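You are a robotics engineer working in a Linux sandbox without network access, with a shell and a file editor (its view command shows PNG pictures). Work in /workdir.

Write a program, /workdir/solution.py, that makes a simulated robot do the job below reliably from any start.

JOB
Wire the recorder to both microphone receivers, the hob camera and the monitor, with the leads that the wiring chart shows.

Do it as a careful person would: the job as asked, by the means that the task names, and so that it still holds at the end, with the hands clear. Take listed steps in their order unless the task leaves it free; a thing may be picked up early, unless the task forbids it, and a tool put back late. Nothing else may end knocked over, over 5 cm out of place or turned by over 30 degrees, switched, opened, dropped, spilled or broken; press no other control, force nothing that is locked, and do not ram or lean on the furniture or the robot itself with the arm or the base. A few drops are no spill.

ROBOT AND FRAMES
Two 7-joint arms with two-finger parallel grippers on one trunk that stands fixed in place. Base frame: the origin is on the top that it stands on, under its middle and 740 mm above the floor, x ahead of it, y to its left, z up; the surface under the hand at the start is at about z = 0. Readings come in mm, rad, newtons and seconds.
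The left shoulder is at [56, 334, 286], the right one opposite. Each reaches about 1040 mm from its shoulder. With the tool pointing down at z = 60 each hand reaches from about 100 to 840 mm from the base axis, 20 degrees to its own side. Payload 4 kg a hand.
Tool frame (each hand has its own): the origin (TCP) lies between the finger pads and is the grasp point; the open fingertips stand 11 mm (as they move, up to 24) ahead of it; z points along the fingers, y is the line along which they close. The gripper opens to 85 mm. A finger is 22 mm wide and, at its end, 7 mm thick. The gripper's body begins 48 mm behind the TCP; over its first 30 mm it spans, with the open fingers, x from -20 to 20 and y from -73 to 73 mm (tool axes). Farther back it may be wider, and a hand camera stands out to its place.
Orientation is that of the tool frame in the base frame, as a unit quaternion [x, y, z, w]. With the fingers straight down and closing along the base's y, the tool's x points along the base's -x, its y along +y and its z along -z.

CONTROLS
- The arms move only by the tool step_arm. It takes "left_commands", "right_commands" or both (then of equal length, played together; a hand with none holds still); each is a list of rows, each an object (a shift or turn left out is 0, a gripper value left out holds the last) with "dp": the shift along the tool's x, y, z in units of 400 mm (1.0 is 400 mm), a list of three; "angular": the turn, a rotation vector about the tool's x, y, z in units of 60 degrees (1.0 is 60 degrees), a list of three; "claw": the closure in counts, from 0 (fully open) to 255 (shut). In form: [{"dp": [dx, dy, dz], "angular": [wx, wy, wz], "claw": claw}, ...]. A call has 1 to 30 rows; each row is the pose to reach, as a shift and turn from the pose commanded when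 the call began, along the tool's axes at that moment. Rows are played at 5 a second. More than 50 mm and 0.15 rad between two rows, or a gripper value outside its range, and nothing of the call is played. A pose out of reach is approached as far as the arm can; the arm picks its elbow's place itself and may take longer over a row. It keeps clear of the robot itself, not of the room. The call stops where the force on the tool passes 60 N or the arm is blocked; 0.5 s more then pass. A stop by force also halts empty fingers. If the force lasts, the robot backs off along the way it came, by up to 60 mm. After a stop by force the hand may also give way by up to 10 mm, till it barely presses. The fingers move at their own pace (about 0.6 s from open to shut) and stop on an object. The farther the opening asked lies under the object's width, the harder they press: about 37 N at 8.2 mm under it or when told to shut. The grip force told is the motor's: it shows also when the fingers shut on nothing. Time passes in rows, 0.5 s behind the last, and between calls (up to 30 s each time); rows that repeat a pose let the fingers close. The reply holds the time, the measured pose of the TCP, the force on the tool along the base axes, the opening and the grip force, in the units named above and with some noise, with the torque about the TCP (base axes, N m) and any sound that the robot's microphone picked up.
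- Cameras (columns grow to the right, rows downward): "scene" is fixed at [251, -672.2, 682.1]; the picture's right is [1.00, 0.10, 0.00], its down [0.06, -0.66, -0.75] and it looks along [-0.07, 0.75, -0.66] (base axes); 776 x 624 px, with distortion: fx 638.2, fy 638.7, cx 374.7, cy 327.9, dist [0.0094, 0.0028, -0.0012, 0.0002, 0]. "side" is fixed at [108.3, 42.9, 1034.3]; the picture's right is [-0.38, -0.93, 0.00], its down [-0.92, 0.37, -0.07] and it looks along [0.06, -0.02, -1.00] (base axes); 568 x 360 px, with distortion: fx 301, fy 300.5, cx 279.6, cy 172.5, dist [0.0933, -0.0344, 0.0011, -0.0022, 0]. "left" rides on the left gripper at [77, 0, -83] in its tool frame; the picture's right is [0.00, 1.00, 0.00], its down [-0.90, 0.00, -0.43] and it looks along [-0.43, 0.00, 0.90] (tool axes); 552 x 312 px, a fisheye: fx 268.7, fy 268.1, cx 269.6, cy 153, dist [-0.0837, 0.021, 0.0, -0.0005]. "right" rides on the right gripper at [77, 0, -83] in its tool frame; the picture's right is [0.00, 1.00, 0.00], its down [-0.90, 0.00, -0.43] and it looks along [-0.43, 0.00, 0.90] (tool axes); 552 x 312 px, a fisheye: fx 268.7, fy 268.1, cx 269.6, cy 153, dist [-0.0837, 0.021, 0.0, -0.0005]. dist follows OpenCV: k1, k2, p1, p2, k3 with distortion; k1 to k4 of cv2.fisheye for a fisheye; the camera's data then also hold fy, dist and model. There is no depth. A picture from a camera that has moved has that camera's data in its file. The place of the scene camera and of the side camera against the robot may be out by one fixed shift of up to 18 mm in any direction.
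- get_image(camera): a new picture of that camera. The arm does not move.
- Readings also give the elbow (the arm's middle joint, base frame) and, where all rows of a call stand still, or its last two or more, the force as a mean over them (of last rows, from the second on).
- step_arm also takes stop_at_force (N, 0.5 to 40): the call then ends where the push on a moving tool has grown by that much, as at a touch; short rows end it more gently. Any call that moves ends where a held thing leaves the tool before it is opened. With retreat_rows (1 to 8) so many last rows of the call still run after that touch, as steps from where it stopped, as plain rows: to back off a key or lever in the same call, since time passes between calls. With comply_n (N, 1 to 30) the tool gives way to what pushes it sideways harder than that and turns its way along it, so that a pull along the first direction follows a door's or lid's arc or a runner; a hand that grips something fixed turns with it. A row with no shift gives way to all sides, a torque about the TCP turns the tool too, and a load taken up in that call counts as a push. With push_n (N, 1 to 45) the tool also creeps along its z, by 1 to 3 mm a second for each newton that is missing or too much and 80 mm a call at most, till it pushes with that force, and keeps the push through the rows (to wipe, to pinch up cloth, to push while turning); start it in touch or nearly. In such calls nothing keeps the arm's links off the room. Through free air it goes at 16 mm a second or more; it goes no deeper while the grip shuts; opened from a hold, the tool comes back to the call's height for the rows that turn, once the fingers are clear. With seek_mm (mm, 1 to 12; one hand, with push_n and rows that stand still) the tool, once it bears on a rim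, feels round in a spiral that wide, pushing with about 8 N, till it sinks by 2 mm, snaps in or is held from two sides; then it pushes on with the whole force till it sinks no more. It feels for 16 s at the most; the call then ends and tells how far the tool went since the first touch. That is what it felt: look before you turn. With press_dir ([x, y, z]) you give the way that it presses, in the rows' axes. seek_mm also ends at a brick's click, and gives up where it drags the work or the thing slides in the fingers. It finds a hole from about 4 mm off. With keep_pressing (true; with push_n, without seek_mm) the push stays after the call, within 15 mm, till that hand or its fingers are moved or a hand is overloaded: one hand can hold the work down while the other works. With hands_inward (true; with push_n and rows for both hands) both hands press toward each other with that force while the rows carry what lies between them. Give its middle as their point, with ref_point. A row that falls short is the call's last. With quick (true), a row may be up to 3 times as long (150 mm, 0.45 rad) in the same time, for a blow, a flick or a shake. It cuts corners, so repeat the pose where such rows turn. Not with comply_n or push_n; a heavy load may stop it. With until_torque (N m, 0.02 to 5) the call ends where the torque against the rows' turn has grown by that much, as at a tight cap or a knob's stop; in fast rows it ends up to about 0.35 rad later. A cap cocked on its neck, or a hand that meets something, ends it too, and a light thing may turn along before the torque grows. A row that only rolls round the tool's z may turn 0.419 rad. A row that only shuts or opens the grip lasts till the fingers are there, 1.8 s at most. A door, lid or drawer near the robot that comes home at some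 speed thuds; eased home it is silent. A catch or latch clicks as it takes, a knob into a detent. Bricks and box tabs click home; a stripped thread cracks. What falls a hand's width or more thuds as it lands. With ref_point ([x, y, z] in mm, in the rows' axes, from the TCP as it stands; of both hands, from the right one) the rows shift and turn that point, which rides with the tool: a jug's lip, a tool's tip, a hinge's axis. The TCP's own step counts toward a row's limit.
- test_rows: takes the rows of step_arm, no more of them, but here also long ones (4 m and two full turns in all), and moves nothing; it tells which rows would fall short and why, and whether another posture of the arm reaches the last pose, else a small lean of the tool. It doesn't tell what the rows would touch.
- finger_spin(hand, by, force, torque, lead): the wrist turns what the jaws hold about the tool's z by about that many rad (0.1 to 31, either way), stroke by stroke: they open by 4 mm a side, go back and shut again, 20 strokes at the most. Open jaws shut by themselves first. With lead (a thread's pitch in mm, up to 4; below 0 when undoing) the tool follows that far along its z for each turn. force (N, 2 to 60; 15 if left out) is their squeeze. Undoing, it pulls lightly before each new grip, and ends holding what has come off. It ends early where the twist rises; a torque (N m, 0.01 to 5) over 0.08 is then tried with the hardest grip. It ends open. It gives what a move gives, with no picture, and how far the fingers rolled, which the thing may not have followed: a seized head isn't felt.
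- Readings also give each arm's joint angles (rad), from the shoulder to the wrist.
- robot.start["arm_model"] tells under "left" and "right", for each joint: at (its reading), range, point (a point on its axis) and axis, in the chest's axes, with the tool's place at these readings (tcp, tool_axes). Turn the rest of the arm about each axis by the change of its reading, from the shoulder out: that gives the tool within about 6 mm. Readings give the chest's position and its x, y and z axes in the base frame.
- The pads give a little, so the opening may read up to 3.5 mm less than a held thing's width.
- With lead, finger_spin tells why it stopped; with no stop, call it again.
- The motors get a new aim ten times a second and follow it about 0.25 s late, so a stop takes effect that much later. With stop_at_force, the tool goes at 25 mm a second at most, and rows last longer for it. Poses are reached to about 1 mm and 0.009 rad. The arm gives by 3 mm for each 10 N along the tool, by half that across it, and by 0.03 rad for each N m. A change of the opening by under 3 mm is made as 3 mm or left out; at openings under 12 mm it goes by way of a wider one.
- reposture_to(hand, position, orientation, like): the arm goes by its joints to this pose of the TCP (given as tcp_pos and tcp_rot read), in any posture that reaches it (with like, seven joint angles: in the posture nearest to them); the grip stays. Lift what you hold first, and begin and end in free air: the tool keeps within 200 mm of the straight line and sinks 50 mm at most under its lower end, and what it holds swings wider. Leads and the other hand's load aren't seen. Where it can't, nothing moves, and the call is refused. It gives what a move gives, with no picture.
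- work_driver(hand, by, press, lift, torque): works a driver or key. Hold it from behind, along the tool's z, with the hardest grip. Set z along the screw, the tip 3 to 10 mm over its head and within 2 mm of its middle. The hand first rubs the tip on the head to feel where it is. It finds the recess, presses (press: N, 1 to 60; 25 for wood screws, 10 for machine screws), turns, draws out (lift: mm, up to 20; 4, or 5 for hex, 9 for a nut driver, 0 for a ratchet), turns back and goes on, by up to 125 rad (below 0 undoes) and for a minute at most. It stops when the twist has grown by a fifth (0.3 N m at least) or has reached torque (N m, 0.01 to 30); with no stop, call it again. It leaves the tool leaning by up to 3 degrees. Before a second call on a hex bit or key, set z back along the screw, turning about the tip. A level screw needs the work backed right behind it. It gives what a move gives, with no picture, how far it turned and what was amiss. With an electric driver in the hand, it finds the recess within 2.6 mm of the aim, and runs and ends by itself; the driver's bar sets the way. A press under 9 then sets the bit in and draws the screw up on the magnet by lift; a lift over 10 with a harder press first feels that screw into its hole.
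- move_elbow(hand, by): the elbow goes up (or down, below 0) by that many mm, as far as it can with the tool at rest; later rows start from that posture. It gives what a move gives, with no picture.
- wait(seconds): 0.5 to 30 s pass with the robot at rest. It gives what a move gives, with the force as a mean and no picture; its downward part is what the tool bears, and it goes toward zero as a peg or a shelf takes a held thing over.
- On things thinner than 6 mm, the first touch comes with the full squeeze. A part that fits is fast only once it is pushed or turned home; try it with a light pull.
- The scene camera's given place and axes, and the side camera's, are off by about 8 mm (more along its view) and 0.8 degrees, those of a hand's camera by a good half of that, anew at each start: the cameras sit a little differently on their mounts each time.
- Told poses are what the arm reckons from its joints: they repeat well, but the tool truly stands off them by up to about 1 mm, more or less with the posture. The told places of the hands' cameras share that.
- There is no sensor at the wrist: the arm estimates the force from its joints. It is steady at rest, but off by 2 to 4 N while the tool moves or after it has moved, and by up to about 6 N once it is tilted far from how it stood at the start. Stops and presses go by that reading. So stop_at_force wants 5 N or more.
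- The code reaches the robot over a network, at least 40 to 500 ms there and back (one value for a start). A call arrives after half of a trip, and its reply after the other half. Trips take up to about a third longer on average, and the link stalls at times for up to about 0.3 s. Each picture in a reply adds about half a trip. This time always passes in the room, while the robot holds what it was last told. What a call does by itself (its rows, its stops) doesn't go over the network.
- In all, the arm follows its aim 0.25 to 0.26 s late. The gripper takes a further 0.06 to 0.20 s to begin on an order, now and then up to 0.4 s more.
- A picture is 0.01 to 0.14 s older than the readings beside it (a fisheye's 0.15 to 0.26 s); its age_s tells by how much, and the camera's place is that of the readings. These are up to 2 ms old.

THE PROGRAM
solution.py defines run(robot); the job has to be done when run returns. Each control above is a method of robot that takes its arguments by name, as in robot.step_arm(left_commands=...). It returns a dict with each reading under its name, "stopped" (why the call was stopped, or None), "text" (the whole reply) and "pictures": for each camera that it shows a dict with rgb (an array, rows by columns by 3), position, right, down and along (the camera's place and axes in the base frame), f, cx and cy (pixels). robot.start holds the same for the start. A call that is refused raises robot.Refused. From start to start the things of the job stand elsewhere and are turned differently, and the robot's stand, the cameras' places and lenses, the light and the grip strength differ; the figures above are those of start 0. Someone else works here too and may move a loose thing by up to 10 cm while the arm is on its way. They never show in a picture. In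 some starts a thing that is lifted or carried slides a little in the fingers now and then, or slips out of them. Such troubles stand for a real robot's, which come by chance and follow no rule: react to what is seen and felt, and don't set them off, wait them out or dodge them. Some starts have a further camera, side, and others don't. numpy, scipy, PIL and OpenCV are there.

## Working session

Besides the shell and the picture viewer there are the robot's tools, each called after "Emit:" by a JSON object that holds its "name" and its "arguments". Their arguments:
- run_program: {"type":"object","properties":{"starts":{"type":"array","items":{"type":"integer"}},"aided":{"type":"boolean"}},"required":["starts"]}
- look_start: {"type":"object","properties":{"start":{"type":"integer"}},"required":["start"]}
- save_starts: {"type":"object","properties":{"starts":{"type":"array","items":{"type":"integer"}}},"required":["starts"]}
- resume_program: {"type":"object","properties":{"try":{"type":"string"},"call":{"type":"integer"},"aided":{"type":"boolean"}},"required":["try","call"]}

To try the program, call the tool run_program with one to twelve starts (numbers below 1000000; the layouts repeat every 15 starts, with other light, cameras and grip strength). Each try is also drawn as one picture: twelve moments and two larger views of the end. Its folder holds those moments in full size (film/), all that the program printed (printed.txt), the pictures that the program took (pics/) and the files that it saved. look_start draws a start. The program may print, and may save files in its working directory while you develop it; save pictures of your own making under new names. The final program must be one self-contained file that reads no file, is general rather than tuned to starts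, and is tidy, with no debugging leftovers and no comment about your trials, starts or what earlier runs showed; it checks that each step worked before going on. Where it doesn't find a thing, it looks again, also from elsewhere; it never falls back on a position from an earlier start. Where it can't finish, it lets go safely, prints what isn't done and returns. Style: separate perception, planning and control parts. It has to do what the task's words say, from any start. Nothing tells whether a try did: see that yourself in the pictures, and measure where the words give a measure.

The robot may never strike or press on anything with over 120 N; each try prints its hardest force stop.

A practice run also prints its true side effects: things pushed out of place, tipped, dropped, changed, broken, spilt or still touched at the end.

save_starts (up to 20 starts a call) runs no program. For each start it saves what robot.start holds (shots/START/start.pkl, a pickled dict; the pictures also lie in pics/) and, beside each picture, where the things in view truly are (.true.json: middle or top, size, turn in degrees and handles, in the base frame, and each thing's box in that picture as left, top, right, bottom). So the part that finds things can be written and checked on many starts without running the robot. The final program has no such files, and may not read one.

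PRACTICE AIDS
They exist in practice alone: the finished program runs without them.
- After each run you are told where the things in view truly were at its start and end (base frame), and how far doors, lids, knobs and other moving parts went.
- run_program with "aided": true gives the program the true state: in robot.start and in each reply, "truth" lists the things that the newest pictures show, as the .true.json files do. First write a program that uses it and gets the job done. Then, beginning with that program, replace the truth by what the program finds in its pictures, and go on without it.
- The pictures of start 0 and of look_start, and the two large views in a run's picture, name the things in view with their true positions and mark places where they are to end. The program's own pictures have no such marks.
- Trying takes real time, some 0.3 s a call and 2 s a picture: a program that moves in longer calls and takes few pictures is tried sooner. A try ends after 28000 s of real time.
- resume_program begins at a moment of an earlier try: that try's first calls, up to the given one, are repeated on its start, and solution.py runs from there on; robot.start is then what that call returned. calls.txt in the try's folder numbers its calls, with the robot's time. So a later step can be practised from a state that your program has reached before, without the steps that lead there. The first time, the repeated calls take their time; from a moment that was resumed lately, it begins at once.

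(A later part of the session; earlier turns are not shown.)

```bash
cd /workdir && cat src/3a_arm.py src/3b_views.py
```

```text
# ======================================================================================
# Planning: the arms and the room
# ======================================================================================

FINGERTIP = 23.5        # ahead of the TCP, at the openings used here
FINGER_HALF = 11
TRAVEL_OPENING = 45
CAMERA_ON_TOOL = shift(77, 0, -83) @ turn("y", -rad(25.5)) @ turn("z", np.pi / 2)


# Balls that fill the hand, in the tool frame: x, y when shut, share of the opening added to y, z, radius.
FINGER_BALLS = [(sx * x, sy * y, sy * share, z, radius) for x, y, share, z, radius in (
    (7.5, 3.5, 0.5, 20, 3.6), (0, 3.5, 0.5, 20, 3.6), (7.5, 3.7, 0.5, 13, 3.8), (6.5, 5, 0.5, 4, 5), (5, 10, 0.5, -12, 9),
    (4, 21, 0.5, -27, 11), (5, 28, 0.5, -50, 12), (5, 44, 0.25, -72, 14), (0, 12, 0, -45, 20), (0, 15, 0, -80, 28))
    for sx in ((1, -1) if x else (1,)) for sy in (1, -1)]
WRIST_BALLS = [(0, 0, 0, -112, 40), (83, 0, 0, -97, 27), (52, 0, 0, -108, 18), (-42, 0, 0, -120, 20),
               *((62, y, 0, -160, 23) for y in (-28, 0, 28)), *((0, 0, 0, z, 47) for z in range(-150, -311, -40))]
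HAND_BALLS = np.array(FINGER_BALLS + WRIST_BALLS, float)
HAND_RADII = HAND_BALLS[:, 4]
TIPS = slice(0, 10)
BULK = slice(14, None)


def hand_balls(poses, opening):
    """The middles of the hand's balls at tool poses; the opening may differ from pose to pose."""
    spread = np.asarray(opening, float)[..., None, None] * HAND_BALLS[:, 2:3] * [0, 1, 0]
    return place(poses, HAND_BALLS[:, [0, 1, 3]] + spread)


class ArmModel:
    """Kinematics of one arm. Every method takes whole arrays of postures or poses."""
    LINK_RADIUS = 50

    def __init__(self, start, side):
        told = start["arm_model"][side]
        chest = np.array(start["chest position"], float)
        self.side = side
        self.limits = np.array(told["range"], float)
        self._set_axes(np.array(told["point"]) + chest, unit(np.array(told["axis"], float)))
        straight = self.links(-np.array(told["at"], float))
        self._set_axes(*self._joints(straight))
        self.tool = straight[-1] @ frame(told["tcp"] + chest, np.array(told["tool_axes"]).T)
        self.base, self.shoulder, self.elbow, self.wrist = self.points[[0, 1, 3, 5]]
        self.upper_arm = np.linalg.norm(self.elbow - self.shoulder)
        self.forearm = np.linalg.norm(self.wrist - self.elbow)
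        self.wrist_on_tool = place(inverse(self.tool), [self.wrist])

    def _set_axes(self, points, axes):
        self.points, self.axes = points, axes
        self.twists = np.zeros((7, 4, 4))
        self.twists[:, :3, :3] = np.cross(np.eye(3), axes[:, None])
        self.twists[:, :3, 3] = np.cross(points, axes)

    def _joints(self, links):
        return place(links, self.points[:, None])[..., 0, :], (links[..., :3, :3] @ self.axes[..., None])[..., 0]

    def links(self, postures):
        angles = postures[..., None, None]
        links = np.eye(4) + np.sin(angles) * self.twists + (1 - np.cos(angles)) * (self.twists @ self.twists)
        for joint in range(1, 7):
            links[..., joint, :, :] = links[..., joint - 1, :, :] @ links[..., joint, :, :]
        return links

    def pose(self, postures):
        return self.links(postures)[..., 6, :, :] @ self.tool

    def link_points(self, postures):
        """Points along the upper arm (the first seven) and the forearm."""
        joints = self._joints(self.links(postures))[0]
        return np.concatenate([np.linspace(joints[..., 1, :], joints[..., 3, :], 7, axis=-2),
                               np.linspace(joints[..., 3, :], joints[..., 5, :], 6, axis=-2)[..., 1:, :]], axis=-2)

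    def joint_margin(self, postures):
        """How far the nearest joint is from its limit; the elbow's bend can't be shared, so needs less."""
        room = np.minimum(postures - self.limits[:, 0], self.limits[:, 1] - postures)
        return (room + np.array([0, 0, 0, 0.13, 0, 0, 0])).min(axis=-1)

    def in_reach(self, poses):
        stretch = np.linalg.norm(place(poses, self.wrist_on_tool)[..., 0, :] - self.shoulder, axis=-1)
        return (stretch > 0.335 * (self.upper_arm + self.forearm)) & (stretch < 0.99 * (self.upper_arm + self.forearm))

    def settle(self, postures, poses, rounds=2):
        """The postures that reach the poses with the least joint motion, and whether they do."""
        for _ in range(rounds):
            links = self.links(postures)
            now = links[..., 6, :, :] @ self.tool
            points, axes = self._joints(links)
            error = np.concatenate([(poses[..., :3, 3] - now[..., :3, 3]) / 1000,
                                    np.cross(now[..., :3, :3], poses[..., :3, :3], axis=-2).sum(axis=-1) / 2], axis=-1)
            effect = np.concatenate([np.cross(axes, now[..., None, :3, 3] - points) / 1000, axes], axis=-1)
            pull = np.linalg.solve(np.swapaxes(effect, -1, -2) @ effect + 1e-5 * np.eye(6), error[..., None])
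            step = (effect @ pull)[..., 0]
            postures = postures + np.clip(step, -0.5, 0.5)
        return postures, np.abs(step).max(axis=-1) < 0.08

    def follow(self, postures, paths):
        """The postures along paths (n, m, 4, 4) as the arm would take them, and whether it gets through."""
        steps, sound = [], True
        for index in range(paths.shape[1]):
            postures, reached = self.settle(postures, paths[:, index])
            steps.append(postures)
            sound = sound & reached
        return np.stack(steps, axis=1), sound

    def postures_for(self, poses, swivels):
        """All postures for poses (n, 4, 4) with the elbow swivelled from its highest place.

        Gives the number of the pose, the swivel and the posture for each one that is in range.
        """
        index, swivel, shoulder_way, wrist_way = grid(np.arange(len(poses)), swivels, (1, -1), (1, -1))
        poses = poses[index]
        reach = place(poses, self.wrist_on_tool)[:, 0] - self.shoulder
        stretch = np.linalg.norm(reach, axis=1, keepdims=True)
        along = reach / stretch
        across = unit(np.cross([0, 0, 1], along))
        outward = np.cos(swivel)[:, None] * np.cross(along, across) + np.sin(swivel)[:, None] * across
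        cosine = np.clip((self.upper_arm ** 2 + stretch ** 2 - self.forearm ** 2)
                         / (2 * self.upper_arm * stretch), -1, 0.999)
        upper = cosine * along + np.sqrt(1 - cosine ** 2) * outward
        fore = unit(reach - self.upper_arm * upper)
        hinge = unit(np.cross(upper, fore))
        upper_axes, fore_axes = (np.stack([np.cross(hinge, link), hinge, link], axis=-1) for link in (upper, fore))
        hand_axes = np.swapaxes(fore_axes, 1, 2) @ poses[:, :3, :3] @ self.tool[:3, :3].T
        bend = np.arccos((upper * fore).sum(axis=1))
        angles = np.column_stack([*self._zyz(upper_axes, shoulder_way), bend, *self._zyz(hand_axes, wrist_way)])
        postures, sound = self.settle(angles * np.sign(self.axes.sum(axis=1)), poses, rounds=4)
        postures = wrap(postures)
        sound &= self.joint_margin(postures) > 0.15
        return index[sound], swivel[sound], postures[sound]

    @staticmethod
    def _zyz(axes, way):
        return (np.arctan2(way * axes[:, 1, 2], way * axes[:, 0, 2]), way * np.arccos(np.clip(axes[:, 2, 2], -1, 1)),
                np.arctan2(way * axes[:, 2, 1], -way * axes[:, 2, 0]))


def block(x, y, top, half_x=0.0, half_y=0.0, radius=0.0, heading=0.0, bottom=-1000.0):
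    """An upright obstacle: a rectangle grown by a radius, between two heights."""
    return x, y, top, half_x, half_y, radius, heading, bottom


def block_at(pose, start, end, half_width, top, **more):
    """A block that reaches from start to end along the x axis of a pose."""
    x, y, _ = place(pose, [[(start + end) / 2, 0, 0]])[0]
    return block(x, y, top, (end - start) / 2, half_width, heading=heading_of(pose), **more)


def gap(blocks, centres, radii, most=60.0):
    """The least distance of a set of balls (..., n, 3) from the blocks, counted up to most."""
    least = np.full(centres.shape[:-1], most)
    radii = np.broadcast_to(radii, least.shape)
    x, y, z = np.moveaxis(centres, -1, 0)
    underside = z - radii - most
    for middle_x, middle_y, top, half_x, half_y, radius, heading, bottom in blocks:
        near = underside < top
        dx, dy, height = x[near] - middle_x, y[near] - middle_y, z[near]
        cos, sin = np.cos(heading), np.sin(heading)
        out_x, out_y = np.abs(cos * dx + sin * dy) - half_x, np.abs(cos * dy - sin * dx) - half_y
        beside = np.maximum(np.hypot(np.maximum(out_x, 0), np.maximum(out_y, 0)) - radius, 0)
        over = np.maximum(np.maximum(height - top, bottom - height), 0)
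        least[near] = np.minimum(least[near], np.hypot(beside, over) - radii[near])
    return least.min(axis=-1)


class Room:
    """What stands fixed round the work: the robot's own mast and arms, the devices, the chart."""
    MAST = [block(0, 0, 47, radius=52), block(-23, 0, 115, 93, 30, bottom=86)] + [
        block(-0.2 * max(top - 150, 0), 0, top, radius=32 if top > 100 else 22, bottom=top - 100)
        for top in range(100, 1101, 100)]

    def __init__(self, arms):
        self.arms = arms
        self.devices = [block(640, 0, 180, 350, 2000), block(760, 0, 370, 230, 2000)]
        self.margins = []

    def set_devices(self, sockets):
        """Puts the devices where their sockets were found; all round them counts as occupied."""
        poses = {name: socket.pose for name, socket in sockets.items()}
        poses["recorder"] = blend(poses["MIC 1"], poses["MON"], 0.5)
        self.devices = [block_at(poses[name], *box) for name, boxes in DEVICE_BOXES.items() for box in boxes]
        self.devices += [block_at(poses["recorder"], 140, 900, 2000, 200), block_at(poses["recorder"], 210, 900, 2000, 370)]
        sideways = [socket.pose[1, 3] for socket in sockets.values()]
        self.margins = [block(0, max(sideways) + 1230, 130, 2000, 1000), block(0, min(sideways) - 1230, 130, 2000, 1000)]

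    @staticmethod
    def column(arm):
        x, y, _ = arm.base
        return [block(x, y, 220, radius=50), block(x, y, 350, radius=62, bottom=220)]

    def parked(self, side):
        """The upper arm stands upright over its column while an arm is parked."""
        x, y, _ = self.arms[side].base
        return [block(x, y, 780, radius=70, bottom=350)]

    def fixed(self):
        return self.MAST + self.devices + self.margins + [part for arm in self.arms.values() for part in self.column(arm)]

    def arm_blocks(self, side, posture):
        """An arm that stands still, as an obstacle to the other."""
        arm = self.arms[side]
        points = np.concatenate([arm.link_points(posture), place(arm.pose(posture), shift(z=[-230, -150, -70, -20])[:, :3, 3])])
        radii = [55] * (len(points) - 4) + [80] * 4
        return [block(x, y, z + r, radius=r, bottom=z - r) for (x, y, z), r in zip(points, radii)]

    def link_gap(self, side, postures, others):
        """How far the arm's links keep from the room, from other blocks, and from its own hand and column."""
        arm = self.arms[side]
        points = arm.link_points(postures)
        foreign = self.MAST + self.devices + self.margins + others + self.column(self.arms[opposite(side)])
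        hand = hand_balls(arm.pose(postures), TRAVEL_OPENING)[..., len(FINGER_BALLS) - 8:, None, :]
        own = np.linalg.norm(hand - points[..., None, :5, :], axis=-1).min(axis=-1) - HAND_RADII[len(FINGER_BALLS) - 8:]
        return np.minimum.reduce([gap(foreign, points, arm.LINK_RADIUS), own.min(axis=-1) - arm.LINK_RADIUS,
                                  gap(self.column(arm), points[..., 6:, :], arm.LINK_RADIUS),
                                  points[..., 2].min(axis=-1) - 150])


def opposite(side):
    return SIDES[1 - SIDES.index(side)]


class Router:
    """Finds postures for the empty hand and ways between them, well above the things on the table."""
    FLOOR = 62
    CLEARANCE = 12

    def __init__(self, room):
        self.room = room
        self.random = np.random.default_rng(0)

    def clearance(self, side, postures, others):
        hand = hand_balls(self.room.arms[side].pose(postures), TRAVEL_OPENING)
        return np.minimum.reduce([gap(self.room.fixed() + others, hand, HAND_RADII),
                                  (hand[..., 2] - HAND_RADII).min(axis=-1) - self.FLOOR + self.CLEARANCE,
                                  self.room.link_gap(side, postures, others)])

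    def best_posture(self, side, now, poses, costs, others):
        """The cheapest free posture for any of the poses, with its cost; the way there counts too."""
        arm = self.room.arms[side]
        reachable = arm.in_reach(poses)
        index, swivel, postures = arm.postures_for(poses[reachable], rad([0, -25, 25, -50, 50]))
        costs = costs[reachable][index] + 0.5 * np.abs(swivel) + travel_cost(now, postures)
        for chunk in np.array_split(np.argsort(costs), len(costs) // 100 + 1):
            free = chunk[self.clearance(side, postures[chunk], others) > 2 * self.CLEARANCE]
            if len(free):
                return costs[free[0]], postures[free[0]]
        return np.inf, None

    def route(self, side, start, goal, others):
        """Postures to pass through, on straight lines in joint space, ending with the goal."""
        limits = self.room.arms[side].limits
        at_ends = self.clearance(side, np.array([start, goal]), others)

        def is_free(first, second):
            way = np.linspace(first, second, int(np.abs(second - first).max() / 0.03) + 2)
            from_ends = np.abs(way[:, None] - [start, goal]).max(axis=2)
            needed = np.minimum((at_ends - 1 + 20 * from_ends).min(axis=1), 2 * self.CLEARANCE)
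            return (self.clearance(side, way, others) > needed).all()

        if is_free(start, goal):
            return [goal]
        for spread in (0.25, 0.5, 0.9, 1.4):
            nodes = start + self.random.uniform(-0.2, 1.2, (400, 1)).clip(0, 1) * (goal - start)
            nodes = np.clip(nodes + self.random.normal(0, spread, nodes.shape), limits[:, 0] + 0.1, limits[:, 1] - 0.1)
            nodes = np.vstack([start, goal, nodes[self.clearance(side, nodes, others) > 3 * self.CLEARANCE][:120]])
            way = self._search(nodes, is_free)
            if way:
                return way
        raise Setback(f"no free way for the {side} arm")

    @staticmethod
    def _search(nodes, is_free):
        """The shortest free way from node 0 to node 1; an edge is checked only once it is on a shortest way."""
        lengths = np.linalg.norm(nodes[:, None] - nodes, axis=2) ** 1.3 + 0.6
        checked = set()
        for _ in range(250):
            previous = csgraph.dijkstra(lengths, indices=0, return_predecessors=True)[1]
            way = [1]
            while way[0] > 0:
                way.insert(0, previous[way[0]])
            if way[0] < 0:
                return None
            for edge in zip(way, way[1:]):
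                if edge not in checked and not is_free(*nodes[list(edge)]):
                    lengths[edge] = lengths[edge[::-1]] = np.inf
                    break
                checked.add(edge)
            else:
                return list(nodes[way[1:]])
        return None


def travel_cost(now, postures):
    return 0.25 * np.abs(postures - now).max(axis=-1) + 0.05 * np.abs(postures - now).sum(axis=-1)


def looking_at(target, heading, tilt, distance):
    """Tool poses that show the target in the part of the picture that the fingers never hide."""
    ahead = (CAMERA_ON_TOOL @ turn("x", rad(10)) @ shift(z=distance))[..., :3, 3]
    return shift(*target) @ pointing_down(heading, tilt) @ shift(*np.moveaxis(-ahead, -1, 0))


def views(target, heading=0, tilt=25, distance=250):
    """Tool poses for a look at the target, near the one asked for (in degrees), with their costs."""
    more_heading, more_tilt, further = grid((0, -15, 15, -30, 30), (0, -10, 10, -20), (1, 1.2, 1.45, 1.7))
    poses = looking_at(target, rad(heading + more_heading), rad(tilt + more_tilt), distance * further)
    return poses, np.abs(more_heading) / 12 + np.abs(more_tilt) / 8 + 8 * (further - 1)
```

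```bash
cd /workdir && sed -n 1,260p src/3c_moves.py
```

```text
# ======================================================================================
# Planning: how to take a plug and where to bring it
# ======================================================================================

CARRY_HEIGHT = 68       # of a plug's axis, over the plugs that are already seated
STAND_OFF = 14          # of a plug's tip from its socket
TOW_LIFT = 17
FINGER_CLEARANCE = 0.7  # over the table
CRAMPED = 75            # a plug that is nearer to the devices than this is hard to take
HOVER, ABOVE, GRASP = 0, 2, 3   # places in a move's path


@dataclass
class Move:
    """One grasp and what follows it. The path ends in a socket, or where the thing is laid down again."""
    cost: float
    side: str
    posture: np.ndarray     # at the start of the path
    path: np.ndarray        # tool poses
    opening: float          # of the fingers before the grasp
    width: float            # of what they shut on
    leeway: tuple           # how much less or more they may hold
    release: float          # their opening afterwards
    plug: Plug
    held: np.ndarray        # the tool's pose in the frame of the plug, where it holds that by its body
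    socket: str

    @property
    def spot(self):
        return place(self.path[GRASP], [[0, 0, FINGERTIP]])[0, :2]


class Options(dict):
    """Named arrays with one entry for each option; one of them is its cost."""

    def __getattr__(self, name):
        return self[name]

    def __len__(self):
        return len(self["cost"])

    def pick(self, which):
        return Options({name: values[which] for name, values in self.items()})

    def cheapest(self, count, limit=np.inf):
        order = np.argsort(self.cost, kind="stable")[:count]
        return self.pick(order[self.cost[order] < limit])

    def times(self, **ranges):
        """Every option with every combination of the further values."""
        index, *values = grid(np.arange(len(self)), *ranges.values())
        return Options(self.pick(index), **dict(zip(ranges, values)))


def combinations(**ranges):
    return Options(cost=np.zeros(1)).times(**ranges)


def hold(height, lean, backward=0):
    """The tool pose that reaches down to the table round a thing at the origin, which lies that high over it.

    The fingers lean toward the thing's x axis; the camera is behind them or, with backward, before them.
    """
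    depth, tilt = height - FINGER_CLEARANCE, lean * (1 - 2 * backward)
    slope = np.maximum(np.tan(np.abs(tilt)), 1e-6)
    pad_middle = np.sign(tilt) * (np.minimum(depth / slope, 2 * FINGER_HALF) - depth * slope) / 2
    lowest_corner = shift(-np.sign(tilt) * FINGER_HALF, 0, -FINGERTIP)
    return turn("z", np.pi * backward) @ shift(-pad_middle, 0, -depth) @ pointing_down(0, tilt) @ lowest_corner


def plug_blocks(shape, pose):
    z = pose[2, 3]
    return [block_at(pose, -BODY_HALF, BODY_HALF, shape.width / 2, z + shape.height / 2, bottom=z - shape.height / 2),
            block_at(pose, BODY_HALF, BODY_HALF + shape.tip_length, shape.tip_width / 2, z + 3, bottom=z - 3),
            block_at(pose, -BODY_HALF - RELIEF, -BODY_HALF, 4, z + 4, bottom=z - 4)]


def plug_balls(shape, poses):
    """Middles and radii of balls along plugs at the poses, from the sleeve to the tip."""
    tips = BODY_HALF + np.array([0.35, 0.7, 1]) * (shape.tip_length - shape.tip_width / 2)
    return (place(poses, [(x, 0, 0) for x in (-24, -8, 8, *tips)]),
            np.array([5, *[shape.width / 2] * 2, *[shape.tip_width / 2] * 3]))


def level_gap(points, centres, radii, most=30.0):
    """How far a set of balls (..., n, 3) keeps from the points, as seen from above."""
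    distances = KDTree(points[:, :2]).query(centres[..., :2], k=[3], distance_upper_bound=most + np.max(radii))[0]
    return np.minimum(distances[..., 0] - radii, most).min(axis=-1, initial=most)


def finger_gap(points, grasps, between):
    """How far a cable's points keep from the open fingers and, if asked, from the room between them."""
    spots = place(grasps.grasp, [[0, 0, FINGERTIP]])[:, 0]
    points = points[KDTree(spots[:, :2]).query(points[:, :2])[0] < 60]
    x, y, z = np.moveaxis(place(inverse(grasps.grasp), np.vstack([points, np.full((4, 3), 1e4)])), -1, 0)
    outward = np.abs(y) - grasps.opening[:, None] / 2
    off = np.maximum.reduce([np.abs(x) - FINGER_HALF, z - FINGERTIP, outward - 7 - 0.3 * np.maximum(10 - z, 0)])
    return np.partition(off if between else np.maximum(off, -outward), 3)[:, 3] - CABLE_RADIUS


def straightened(home, jammed, socket):
    """The tool's pose at home for a plug that jammed as it had turned in the fingers.

    A jack's pin was in the hole at the jammed pose, which tells where it points from its body's middle.
    A video plug is taken to point down, as it does when its tail lay on a cable.
    """
    seat, reach = socket.pose @ shift(-BODY_HALF), BODY_HALF + socket.shape.tip_length
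    if not socket.shape.round:
        return seat @ shift(reach) @ turn("y", -rad(6)) @ shift(-reach) @ inverse(seat) @ home
    body = jammed @ inverse(home) @ seat
    depth = place(inverse(socket.pose) @ body, [[reach, 0, 0]])[0, 0]
    x, y, z = place(inverse(body) @ socket.pose, [[depth, 0, 0]])[0]
    return seat @ shift(0, -y, 0) @ turn("y", np.clip(np.arctan2(z, x), -0.15, 0.15)) @ inverse(seat) @ home


def shortfall(gaps, least, wanted, weight):
    """The cost of passing closer than wanted; under the least gap it can't be done."""
    return np.where(gaps < least, np.inf, weight * np.clip((wanted - gaps) / (wanted - least), 0, 1))


def tilt_cost(lean):
    """Leaning back a little holds a plug best and keeps the hand off the devices."""
    return np.interp(np.degrees(lean), (-40, -10, 0, 10, 15, 20, 30, 40), (2.0, 0.7, 0.3, 0, 0.05, 0.2, 0.8, 1.6))


class Grasper:
    """Lists the ways to take one plug, by its body or by its cable, with what is in the hand's way as costs.

    A grasp's own awkwardness is part of its cost. Its anchor is the pose of the thing once it is held.
    """

    def __init__(self, plug, table, solid, failed, near):
        self.plug = plug
        self.solid = solid
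        self.failed = failed
        self.near = near
        self.loose = [part for other in table.plugs for part in plug_blocks(other.shape, other.pose)]
        self.cables = table.cable_points()
        self.foreign = table.cable_points(without=plug)

    def across(self):
        """Grasps across the plug's body. One that is askew turns the plug as the fingers shut, or holds it so."""
        plug, shape = self.plug, self.plug.shape
        grasps = combinations(
            askew=rad(np.arange(-45, 46, 15)), lean=rad([-40, -30, -20, -10, 0, 5, 10, 15, 20, 30, 40]),
            backward=(0, 1), along=(-4, -9, 2, 9, 31) if shape.round else (-4, -9, 2, 9), play=(13, 8))
        askew, lean, along = grasps.askew, grasps.lean, grasps.along
        depth = 10 if shape is VIDEO_ON_EDGE else shape.height
        grasps["held"] = shift(along, 0, (shape.height - depth) / 2) @ hold(depth / 2, lean, grasps.backward)
        grasps["anchor"] = plug.pose @ shift(along) @ turn("z", askew) @ shift(-along)
        grasps["grasp"] = grasps.anchor @ grasps.held
        grasps["width"] = np.where(along > BODY_HALF, shape.tip_width, shape.width)
        grasps["opening"] = (grasps.width + grasps.play + 2 * FINGER_HALF * np.abs(np.sin(askew))) / np.cos(askew)
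        grasps["under"] = np.full(len(grasps), 2.5)
        grasps["over"] = np.where(askew == 0, 1.8, grasps.opening - grasps.width - 2)
        grasps["awkward"] = (tilt_cost(lean) + 0.8 * grasps.backward + np.minimum(0.1 * np.abs(along + 4), 1.6)
                             + np.interp(np.abs(askew), rad([0, 15, 45]), (0, 0.9, 3.2)) + 0.08 * (13 - grasps.play))
        jammed = (askew != 0) & (gap(self.solid, *plug_balls(shape, grasps.anchor)) < 3)
        weak = (shape is VIDEO_ON_EDGE) & (np.abs(lean) > rad(25))
        grasps = self._rate(grasps.pick((grasps.opening < 64) & ~jammed & ~weak)).cheapest(None)
        kinds = np.column_stack([grasps.askew, grasps.lean, grasps.backward, grasps.along < 5])
        return grasps.pick(np.unique(kinds, axis=0, return_index=True)[1])

    def end_to_end(self):
        """Grasps of a video plug between its tip and a rear corner, beside the sleeve; they need no room at its side."""
        plug, slant = self.plug, rad(8)
        grasps = combinations(side=(-1, 1), lean=rad([0, 6, 12]), backward=(0, 1), width=(44.5,), opening=(55,),
                              under=(25,), over=(8,))
        corner = shift(-BODY_HALF, 5.8 * grasps.side) @ turn("z", -grasps.side * (slant + np.pi / 2))
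        pad = hold(plug.shape.height / 2, grasps.lean, grasps.backward)
        edge = place(pad, [(way * FINGER_HALF, 0, FINGERTIP) for way in (-1, 1)])[..., 0].max(axis=1)
        grasps["held"] = corner @ shift(-edge, grasps.side * (grasps.width / 2 - 0.7)) @ pad
        grasps["anchor"] = np.tile(plug.pose, (len(grasps), 1, 1))
        grasps["grasp"] = grasps.anchor @ grasps.held
        grasps["awkward"] = 3 + 0.3 * grasps.backward + 3 * grasps.lean
        return self._rate(grasps)

    def by_cable(self):
        cable = self.plug.cable
        grasps = combinations(index=np.arange(2, len(cable) - 2, 2), askew=rad([-45, -25, 0, 25, 45]),
                              lean=rad([-33, -22, -10, 0, 10, 22, 33]), backward=(0, 1),
                              width=(2 * CABLE_RADIUS,), under=(2.5,), over=(1.8,))
        index, askew = grasps.index, grasps.askew
        forward = cable[index - 2] - cable[index + 2]
        heading = np.arctan2(forward[:, 1], forward[:, 0])
        grasps["anchor"] = shift(*cable[index].T, CABLE_RADIUS) @ turn("z", heading + askew)
        grasps["grasp"] = grasps.anchor @ hold(CABLE_RADIUS, grasps.lean, grasps.backward)
        grasps["opening"] = (20 + 14 * np.abs(np.sin(askew))) / np.cos(askew)
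        grasps["awkward"] = (0.8 + 1.2 * askew ** 2 + 5 * grasps.lean ** 2 + 0.2 * grasps.backward
                             + index * CABLE_STEP / 120)
        return self._rate(grasps)

    def _rate(self, grasps):
        """Adds to the grasps' costs what is in the hand's way, and drops those that can't be done."""
        if self.near is not None:
            grasps = grasps.pick(np.linalg.norm(grasps.anchor[:, :2, 3] - self.near, axis=1) < 45)
        balls = hand_balls(grasps.grasp, grasps.opening)
        grasps["cost"] = (grasps.awkward + shortfall(gap(self.solid, balls, HAND_RADII), 3, 12, 1.5)
                          + shortfall((balls[..., 2] - HAND_RADII)[:, BULK].min(axis=1), 8, 15, 0.5)
                          + shortfall(gap(self.loose, balls[:, TIPS], HAND_RADII[TIPS]), 1, 5, 1.2))
        grasps = grasps.pick(np.isfinite(grasps.cost))
        if len(grasps) and not self.plug.socket:
            cable_gap = np.minimum(finger_gap(self.cables, grasps, False) + 1, finger_gap(self.foreign, grasps, True))
            grasps["cost"] = grasps.cost + np.interp(cable_gap, (-4, -1, 1, 4), (8, 2.5, 0.7, 0))
        for failed in self.failed:
            step = inverse(failed) @ grasps.grasp
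            alike = (np.linalg.norm(step[:, :3, 3], axis=1) < 15) & (np.trace(step, axis1=1, axis2=2) > 3.9)
            grasps["cost"] = grasps.cost + 1.5 * alike
        return grasps


class MovePlanner:
    """Chooses the next move for a lead.

    A plug goes straight into a socket where that can be done. Otherwise it is first brought
    to a better place, by its body or, where the fingers have no room there, by its cable.
    One that stands on its edge is laid flat, and one that is only part way in is put in anew.
    """
    DETOUR = 4.0        # the cost of bringing a plug to a better place first

    def __init__(self, room, table, sockets):
        self.room = room
        self.table = table
        self.sockets = sockets
        self.failed = []            # grasps that did not work

    def best_move(self, plugs, names, starts, near=None, make_way=()):
        """The cheapest move for one of the plugs and one of the named sockets, or None.

        starts gives each arm's posture and what its use costs. With near, the arm already
        hovers over that spot: the move begins at its posture, and with a grasp close by.
        With make_way, the plug is only to be taken away from before those sockets.
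        """
        self.solid = self.room.fixed() + [part for plug in self.table.inserted.values() if plug not in plugs
                                          for part in plug_blocks(plug.shape, plug.pose)]
        self.lanes = [block_at(self.sockets[name].pose, -150, 0, 45, 50) for name in make_way]
        self.starts, self.near, self.best = starts, near, None
        graspers = [Grasper(plug, self.table, self.solid, self.failed, near) for plug in plugs]
        across = {grasper.plug: grasper.across() for grasper in graspers}
        for plug, grasps in across.items():
            if plug.socket:
                self._consider(plug, self._out_and_in(plug, grasps), plug.socket)
            elif plug.shape is not VIDEO_ON_EDGE and not make_way:
                for name in names:
                    self._consider(plug, self._into_socket(plug, grasps, name, names), name)
        for grasper in [grasper for grasper in graspers if not grasper.plug.socket]:
            plug = grasper.plug
            for grasps in [across[plug], grasper.end_to_end()] if plug.shape is VIDEO else [across[plug]]:
                if len(grasps) and self._limit(plug) > self.DETOUR:
                    self._consider(plug, self._to_better_place(plug, grasps, names))
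            if self._limit(plug) > self.DETOUR + 1 and len(pinches := grasper.by_cable()):
                self._consider(plug, self._tows(plug, pinches, names))
        return self.best

    def way_back(self, move, pose):
        """Tool poses that take what the hand holds back along its way, the last one down on the table.

        A plug is laid on the best place near that way; a cable is let down where it is.
```

```bash
cd /workdir && sed -n 261,520p src/3c_moves.py
```

```text
        """
        way = move.path[GRASP + 1:-1]
        way = way[np.argmin(np.linalg.norm(way[:, :3, 3] - pose[:3, 3], axis=1))::-1]
        if move.held is None:
            return [pose, shift(z=move.path[GRASP][2, 3] - pose[2, 3]) @ pose]
        index, back = grid(np.arange(len(way)), (15, 40, 65))
        over = shift(-back) @ way[index]
        down = shift(z=move.plug.shape.height / 2 - (over @ inverse(move.held))[:, 2, 3]) @ over
        steps = np.stack([over, (over + down) / 2, down], axis=1)
        clearance = gap(self.solid, hand_balls(steps, move.opening), HAND_RADII).min(axis=1)
        costs = (np.minimum(self._readiness(move.plug, down @ inverse(move.held), list(self.sockets)), 20)
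                 + 0.1 * index + back / 100 + shortfall(clearance, 3, 12, 2)
                 + np.where(self.room.arms[move.side].in_reach(steps).all(axis=1), 0, np.inf))
        best = np.argmin(costs)
        return [*way[:index[best] + 1], over[best], down[best]] if np.isfinite(costs[best]) else [*way, move.path[GRASP]]

    def _out_of_turn(self, plug):
        """A lead's plug nearer the devices is to go first, or the other's cable would come to hang over it."""
        twin = self.table.twin(plug)
        if twin is None or twin.socket or plug.socket or twin.place[0] < plug.place[0] + 10:
            return 0
        return np.interp(self.table.ground.front - twin.place[0], (CRAMPED - 15, CRAMPED + 45), (9, 2))

    def _twist(self, plug, name, names):
        """The left one of two plugs is to go to the left socket, or the lead would come to lie in a curl."""
        twin = self.table.twin(plug)
        if twin is None or len(names) < 2:
            return 0
        leftward = plug.pose[:2, 1] + twin.pose[:2, 1]
        is_left_socket = name == max(names, key=lambda other: self.sockets[other].pose[1, 3])
        return 0 if ((plug.place - twin.place) @ leftward > 0) == is_left_socket else 2.5

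    def _limit(self, plug):
        """What a move of this plug may cost if it is to beat the best one so far."""
        return self.best.cost - self._out_of_turn(plug) if self.best else np.inf

    def _loose(self, but):
        return [part for plug in self.table.plugs if plug is not but for part in plug_blocks(plug.shape, plug.pose)]

    def _cables_over(self, plug, height):
        cables = self.table.cable_points(without=plug)
        return cables[cables[:, 2] > height]

    # ---- paths

    @staticmethod
    def _approach(grasps):
        """From where the camera has a good view of the spot down to the grasp."""
        above = shift(z=16) @ grasps.grasp
        return [shift(-share * grasps.aside, 0, share * 32) @ above @ shift(z=-share * 48)
                for share in (1, 0.5, 0)] + [grasps.grasp]

    def _slide_out(self, plug, height):
        """The least shift after which the plug can rise to the height without scraping along anything or
        lifting a cable on its nose, and the cost of what remains of that."""
        length, angle = grid((0, 5, 10, 20, 30, 42), rad(np.arange(0, 360, 30)))
        offsets = length[:, None] * np.column_stack([np.cos(angle), np.sin(angle)])
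        rising = shift(*offsets.T[..., None], np.linspace(0, height - plug.pose[2, 3], 7)) @ plug.pose
        balls, radii = plug_balls(plug.shape, rising)
        cover = level_gap(self._cables_over(plug, 5), balls[:, 0, 2:], radii[2:], most=3)
        pushed = gap(self._loose(but=plug), balls[:, 0], radii + 8, most=0)
        best = np.argmax(gap(self.solid, balls, radii, most=9).min(axis=1) + 0.6 * cover + 0.2 * pushed - 0.05 * length)
        return offsets[best], length[best] / 40 + np.interp(cover[best], (-3, 1), (3, 0))

    def _carry(self, plug, options, goal):
        """Poses of a held plug that gets clear, rises, and swings to the goal on a line that may bulge; adds their cost."""
        offset, cover_cost = self._slide_out(plug, options.height.max(initial=0))
        first, last = options.anchor[:, :2, 3] + offset, goal[..., :2, 3]
        heading, low = heading_of(options.anchor), plug.pose[2, 3]
        swing = wrap(heading_of(goal) - heading)
        poses = [shift(*first.T, z) @ turn("z", heading) for z in (low + 4, (low + options.height) / 2)]
        for share in np.linspace(0, 1, 10):
            x, y = (first + share * (last - first)).T
            poses.append(shift(x - options.bulge * np.sin(np.pi * share), y, options.height)
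                         @ turn("z", heading + share * swing) @ turn("x", share * options.roll))
        balls, radii = plug_balls(plug.shape, np.stack(poses[1:], axis=1))
        cost = cover_cost + shortfall(gap(self.solid, balls, radii).min(axis=1, initial=60), 2, 8, 0.5)
        for height in np.unique(options.height):
            these = options.height == height
            crossing = level_gap(self._cables_over(plug, height - 12), balls[these, 3:, 1::2], 14, most=5).min(axis=1)
            cost[these] += np.interp(crossing, (-6, 5), (1.5, 0))
        options["cost"] = options.cost + cost
        return poses

    def _into_socket(self, plug, grasps, name, names):
        shape, socket = plug.shape, self.sockets[name]
        options = grasps.pick((np.abs(grasps.askew) < rad(35)) & (grasps.lean > rad(-5)) & (grasps.along < 5)).times(
            roll=rad([0, -15, 15, -30, 30] if shape.round else [0]), bulge=(0, 40, -35, 80), aside=(0, 35),
            height=(CARRY_HEIGHT,))
        options["cost"] = (options.cost + 1.6 * np.abs(options.roll) + np.abs(options.bulge) / 130 + options.aside / 150
                           + np.linalg.norm(socket.pose[:2, 3] - plug.place) / 300 + self._twist(plug, name, names)
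                           + 2 * (np.abs(options.askew) > rad(20)))
        options = options.cheapest(1500, self._limit(plug))
        before = socket.pose @ shift(-BODY_HALF - shape.tip_length - STAND_OFF)
        entering = [pose @ turn("x", options.roll) for pose in (before, socket.pose @ shift(-BODY_HALF))]
        return self._with_path(options, self._carry(plug, options, before) + entering)

    def _out_and_in(self, plug, grasps):
        options = grasps.pick((grasps.askew == 0) & (grasps.lean > rad(-5)) & (grasps.along < 5)).times(aside=(0, 35))
        home = self.sockets[plug.socket].pose @ shift(-BODY_HALF)
        return self._with_path(options, [home @ shift(-plug.shape.tip_length - STAND_OFF), home])

    def _with_path(self, options, plug_poses):
        options["path"] = np.stack(self._approach(options) + [pose @ options.held for pose in plug_poses], axis=1)
        options["release"] = options.width + 12
        options["tether"] = np.full(len(options), CABLE_LENGTH + RELIEF)
        return options

    def _readiness(self, plug, poses, names):
        """What it would cost to take the plug from each of the poses to one of the sockets, roughly."""
        shape = self.table.shapes[plug.colour]
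        cables, loose = self.table.cable_points(without=plug), self._loose(but=plug)
        cheapest = np.full(len(poses), np.inf)
        for lean in rad([0, 10, 25]):
            held = shift(-4) @ hold(shape.height / 2, lean)
            balls = hand_balls(poses @ held, shape.width + 13)
            cost = (tilt_cost(lean) + shortfall(gap(self.solid, balls, HAND_RADII), 4, 35, 2.5)
                    + shortfall(gap(loose, balls[:, TIPS], HAND_RADII[TIPS]), 2, 25, 2))
            for arm, name in itertools.product(self.room.arms.values(), names):
                home = self.sockets[name].pose @ shift(-BODY_HALF - shape.tip_length - STAND_OFF)
                if arm.in_reach(home @ turn("x", rad([-25, 0, 25] if shape.round else [0])) @ held).any():
                    far = np.linalg.norm(poses[:, :2, 3] - home[:2, 3], axis=1) / 500
                    cheapest = np.minimum(cheapest, np.where(arm.in_reach(poses @ held), cost + far, np.inf))
        body, radii = plug_balls(shape, poses)
        needed = radii + np.array([3, 14, 8, 0, 0, 0])
        return (cheapest + shortfall(gap(self.solid + loose, body, radii), 2, 15, 1)
                + np.interp(level_gap(cables, body, needed, most=15), (-8, 2, 15), (5, 1.2, 0))
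                + np.interp(gap(self.lanes, body, radii), (-5, 20), (8, 0))
                + 0.8 * np.maximum(np.abs(heading_of(poses)) - 1.6, 0))

    def _to_better_place(self, plug, grasps, names):
        """Lays the plug down elsewhere. One on its edge is rolled so far that it falls flat when it is let go."""
        on_edge = plug.shape is VIDEO_ON_EDGE
        x, y, swing = grid(self.table.ground.front - np.arange(60, 201, 20), np.arange(-200, 201, 20),
                           rad(np.arange(-100, 101, 20)))
        goals = shift(x, plug.place[1] + y, plug.shape.height / 2 + 2 * on_edge) @ turn("z", heading_of(plug.pose) + swing)
        distance = np.linalg.norm(goals[:, :2, 3] - plug.place, axis=1)
        places = Options(goal=goals, cost=self._readiness(plug, goals, names) + distance / 100 + 0.6 * np.abs(swing))
        places = places.pick(on_edge | (distance + 60 * np.abs(swing) > 30)).cheapest(200)
        options = grasps.times(choice=np.arange(len(places)), roll=rad([-48, 48] if on_edge else [0]), bulge=(0,),
                               aside=(0, 35), height=(36, CARRY_HEIGHT))
        options["cost"] = (self.DETOUR + options.cost - 0.5 * options.awkward + places.cost[options.choice]
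                           + options.aside / 150 + (options.height - 36) / 100)
        options = options.cheapest(6000, self._limit(plug))
        goal = places.goal[options.choice]
        return self._with_path(options, self._carry(plug, options, goal) + [goal @ turn("x", options.roll)])

    @staticmethod
    def _towed(plug, index, pull):
        """The plug's poses after each of the pulls at a point of its cable, and a point a little way along that cable."""
        line = np.vstack([plug.cable[index::-1], plug.place])
        links = max(1, round((index * CABLE_STEP + BODY_HALF + RELIEF) / 55))
        marks = np.linspace(0, index + (BODY_HALF + RELIEF) / CABLE_STEP, links + 1)
        chain = line[np.minimum(np.round(marks).astype(int), index + 1)]
        lengths = np.linalg.norm(np.diff(chain, axis=0), axis=1)
        chain = np.repeat(chain[:, None], len(pull), axis=1)
        for _ in range(25):
            chain[0] += pull / 25
            for link, length in enumerate(lengths):
                chain[link + 1] = chain[link] + length * unit(chain[link + 1] - chain[link])
        forward = chain[-1] - chain[-2]
        poses = shift(*chain[-1].T, plug.shape.height / 2) @ turn("z", np.arctan2(forward[:, 1], forward[:, 0]))
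        return poses, np.column_stack([chain[max(links - 2, 0)], np.full(len(pull), 50)])

    def _tows(self, plug, grasps, names):
        grasps = grasps.cheapest(None)
        grasps = grasps.pick(np.array([np.sum(grasps.index[:k] == index) < 5 for k, index in enumerate(grasps.index)]))
        length, angle = grid((45, 70, 100, 135, 170), rad(np.arange(0, 360, 15)))
        pulls = length[:, None] * np.column_stack([np.cos(angle), np.sin(angle)])
        indices, of_grasp = np.unique(grasps.index, return_inverse=True)
        ends, tails = (np.concatenate(parts) for parts in zip(*(self._towed(plug, index, pulls) for index in indices)))
        second_tow = 13 - gap(self.solid, tails[:, None], 0, most=100) / 15
        gain = np.minimum(self._readiness(plug, ends, names), second_tow).reshape(len(indices), len(pulls))
        options = Options(grasps, row=of_grasp).times(choice=np.arange(len(pulls)), aside=(0, 35), release=(36,))
        pull = pulls[options.choice]
        pushing = np.maximum((unit(pull) * unit(plug.place - options.anchor[:, :2, 3])).sum(axis=1), 0)
        options["cost"] = (self.DETOUR + options.cost + gain[options.row, options.choice] + length[options.choice] / 150
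                           + 6 * pushing + options.aside / 150)
        options = options.cheapest(4000, self._limit(plug))
        pull = pulls[options.choice]
        lifted = [shift(*(share * pull).T, TOW_LIFT) @ options.grasp for share in np.linspace(0, 1, 7)]
        tips = place(np.stack(lifted[1:], axis=1), [[0, 0, FINGERTIP]])[:, :, 0]
        crossing = level_gap(self._cables_over(plug, TOW_LIFT - 3), tips, 16, most=5)
        options["cost"] = options.cost + np.interp(crossing, (-6, 5), (4, 0))
        options["path"] = np.stack(self._approach(options) + lifted + [shift(z=2 - TOW_LIFT) @ lifted[-1]], axis=1)
        options["tether"] = CABLE_LENGTH - options.index * CABLE_STEP
        return options

    # ---- the choice

    def _consider(self, plug, options, name=None):
        """Checks the options, the cheapest first, until none of the rest can beat the best move so far."""
        options = options.cheapest(None)
        reachable = np.array([self.room.arms[side].in_reach(options.path).all(axis=1) for side in self.starts])
        options = options.pick(reachable.any(axis=0))
        for first in range(0, len(options), 60):
            some = options.pick(slice(first, first + 60))
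            if some.cost[0] + 0.5 >= self._limit(plug):
                return
            some["cost"] = some.cost + self._rate_path(plug, some, name)
            some = some.cheapest(None, self._limit(plug))
            for side in self.starts:
                self._assign(plug, some.pick(self.room.arms[side].in_reach(some.path).all(axis=1)), side, name)

    def _rate_path(self, plug, options, name):
        """What the hand passes on its way, what hides the spot from its camera, and how taut the lead gets."""
        path = options.path
        openings = np.where(np.arange(path.shape[1]) <= GRASP, options.opening[:, None], options.width[:, None])
        openings[:, -1] = options.release
        balls = hand_balls(path, openings)
        gaps = gap(self.solid, balls, HAND_RADII)
        sight = np.linspace(options.anchor[:, :3, 3], (path[:, HOVER] @ CAMERA_ON_TOOL)[:, :3, 3], 12, axis=1)
        cost = (shortfall(gaps[:, HOVER], 16, 25, 0.3) + shortfall(gaps[:, HOVER + 1:-1].min(axis=1), 3, 10, 0.6)
                + shortfall(gaps[:, -1], 2, 8, 0.8) + np.interp(gap(self.solid, sight[:, 1:], 0), (0, 10), (1.2, 0)))
        if name is None:
            cost += shortfall(gap(self._loose(but=plug), balls[:, -1, TIPS], HAND_RADII[TIPS]), 1, 6, 1)
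        twin = self.table.twin(plug)
        if twin and twin.socket:
            slack = options.tether[:, None] - np.linalg.norm(path[:, GRASP:, :2, 3] - twin.tail[:2], axis=2)
            cost += np.where(slack.min(axis=1) < np.minimum(slack[:, 0] - 15, 70), np.inf, 0)
        return cost

    def _assign(self, plug, options, side, name):
        """Tries the options with one arm, in every posture that it could begin them in."""
        arm = self.room.arms[side]
        now, surcharge = self.starts[side]
        if not len(options):
            return
        if self.near is None:
            index, swivel, postures = arm.postures_for(options.path[:, HOVER], rad([0, -25, 25, -50, 50]))
            costs = options.cost[index] + surcharge + 0.5 * np.abs(swivel) + travel_cost(now, postures)
        else:
            index = np.arange(len(options))
            postures, _ = arm.settle(np.tile(now, (len(options), 1)), options.path[:, HOVER], rounds=4)
            change = np.abs(postures - now).max(axis=1)
            costs = options.cost + np.where(change < 0.6, change, np.inf)
        tried = Options(index=index, posture=postures, cost=costs).cheapest(None, self._limit(plug))
        if not len(tried):
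            return
        steps, sound = arm.follow(tried.posture, options.path[tried.index])
        sound &= np.abs(np.diff(steps, axis=1)).max(axis=(1, 2)) < 0.6
        tried["cost"] = np.where(sound, tried.cost + shortfall(arm.joint_margin(steps).min(axis=1), 0.15, 0.45, 1.2), np.inf)
        tried = Options(tried, steps=steps).cheapest(60, self._limit(plug))
        gaps = self.room.link_gap(side, tried.steps, self.room.parked(opposite(side))).min(axis=1, initial=60)
        tried["cost"] = tried.cost + shortfall(gaps, 15, 50, 1.0)
        tried = tried.cheapest(1, self._limit(plug))
        if len(tried):
            option = options.pick(tried.index[0])
            self.best = Move(tried.cost[0] + self._out_of_turn(plug), side, tried.posture[0], option.path, option.opening,
                             option.width, (option.under, option.over), option.release, plug, option.get("held"), name)
```

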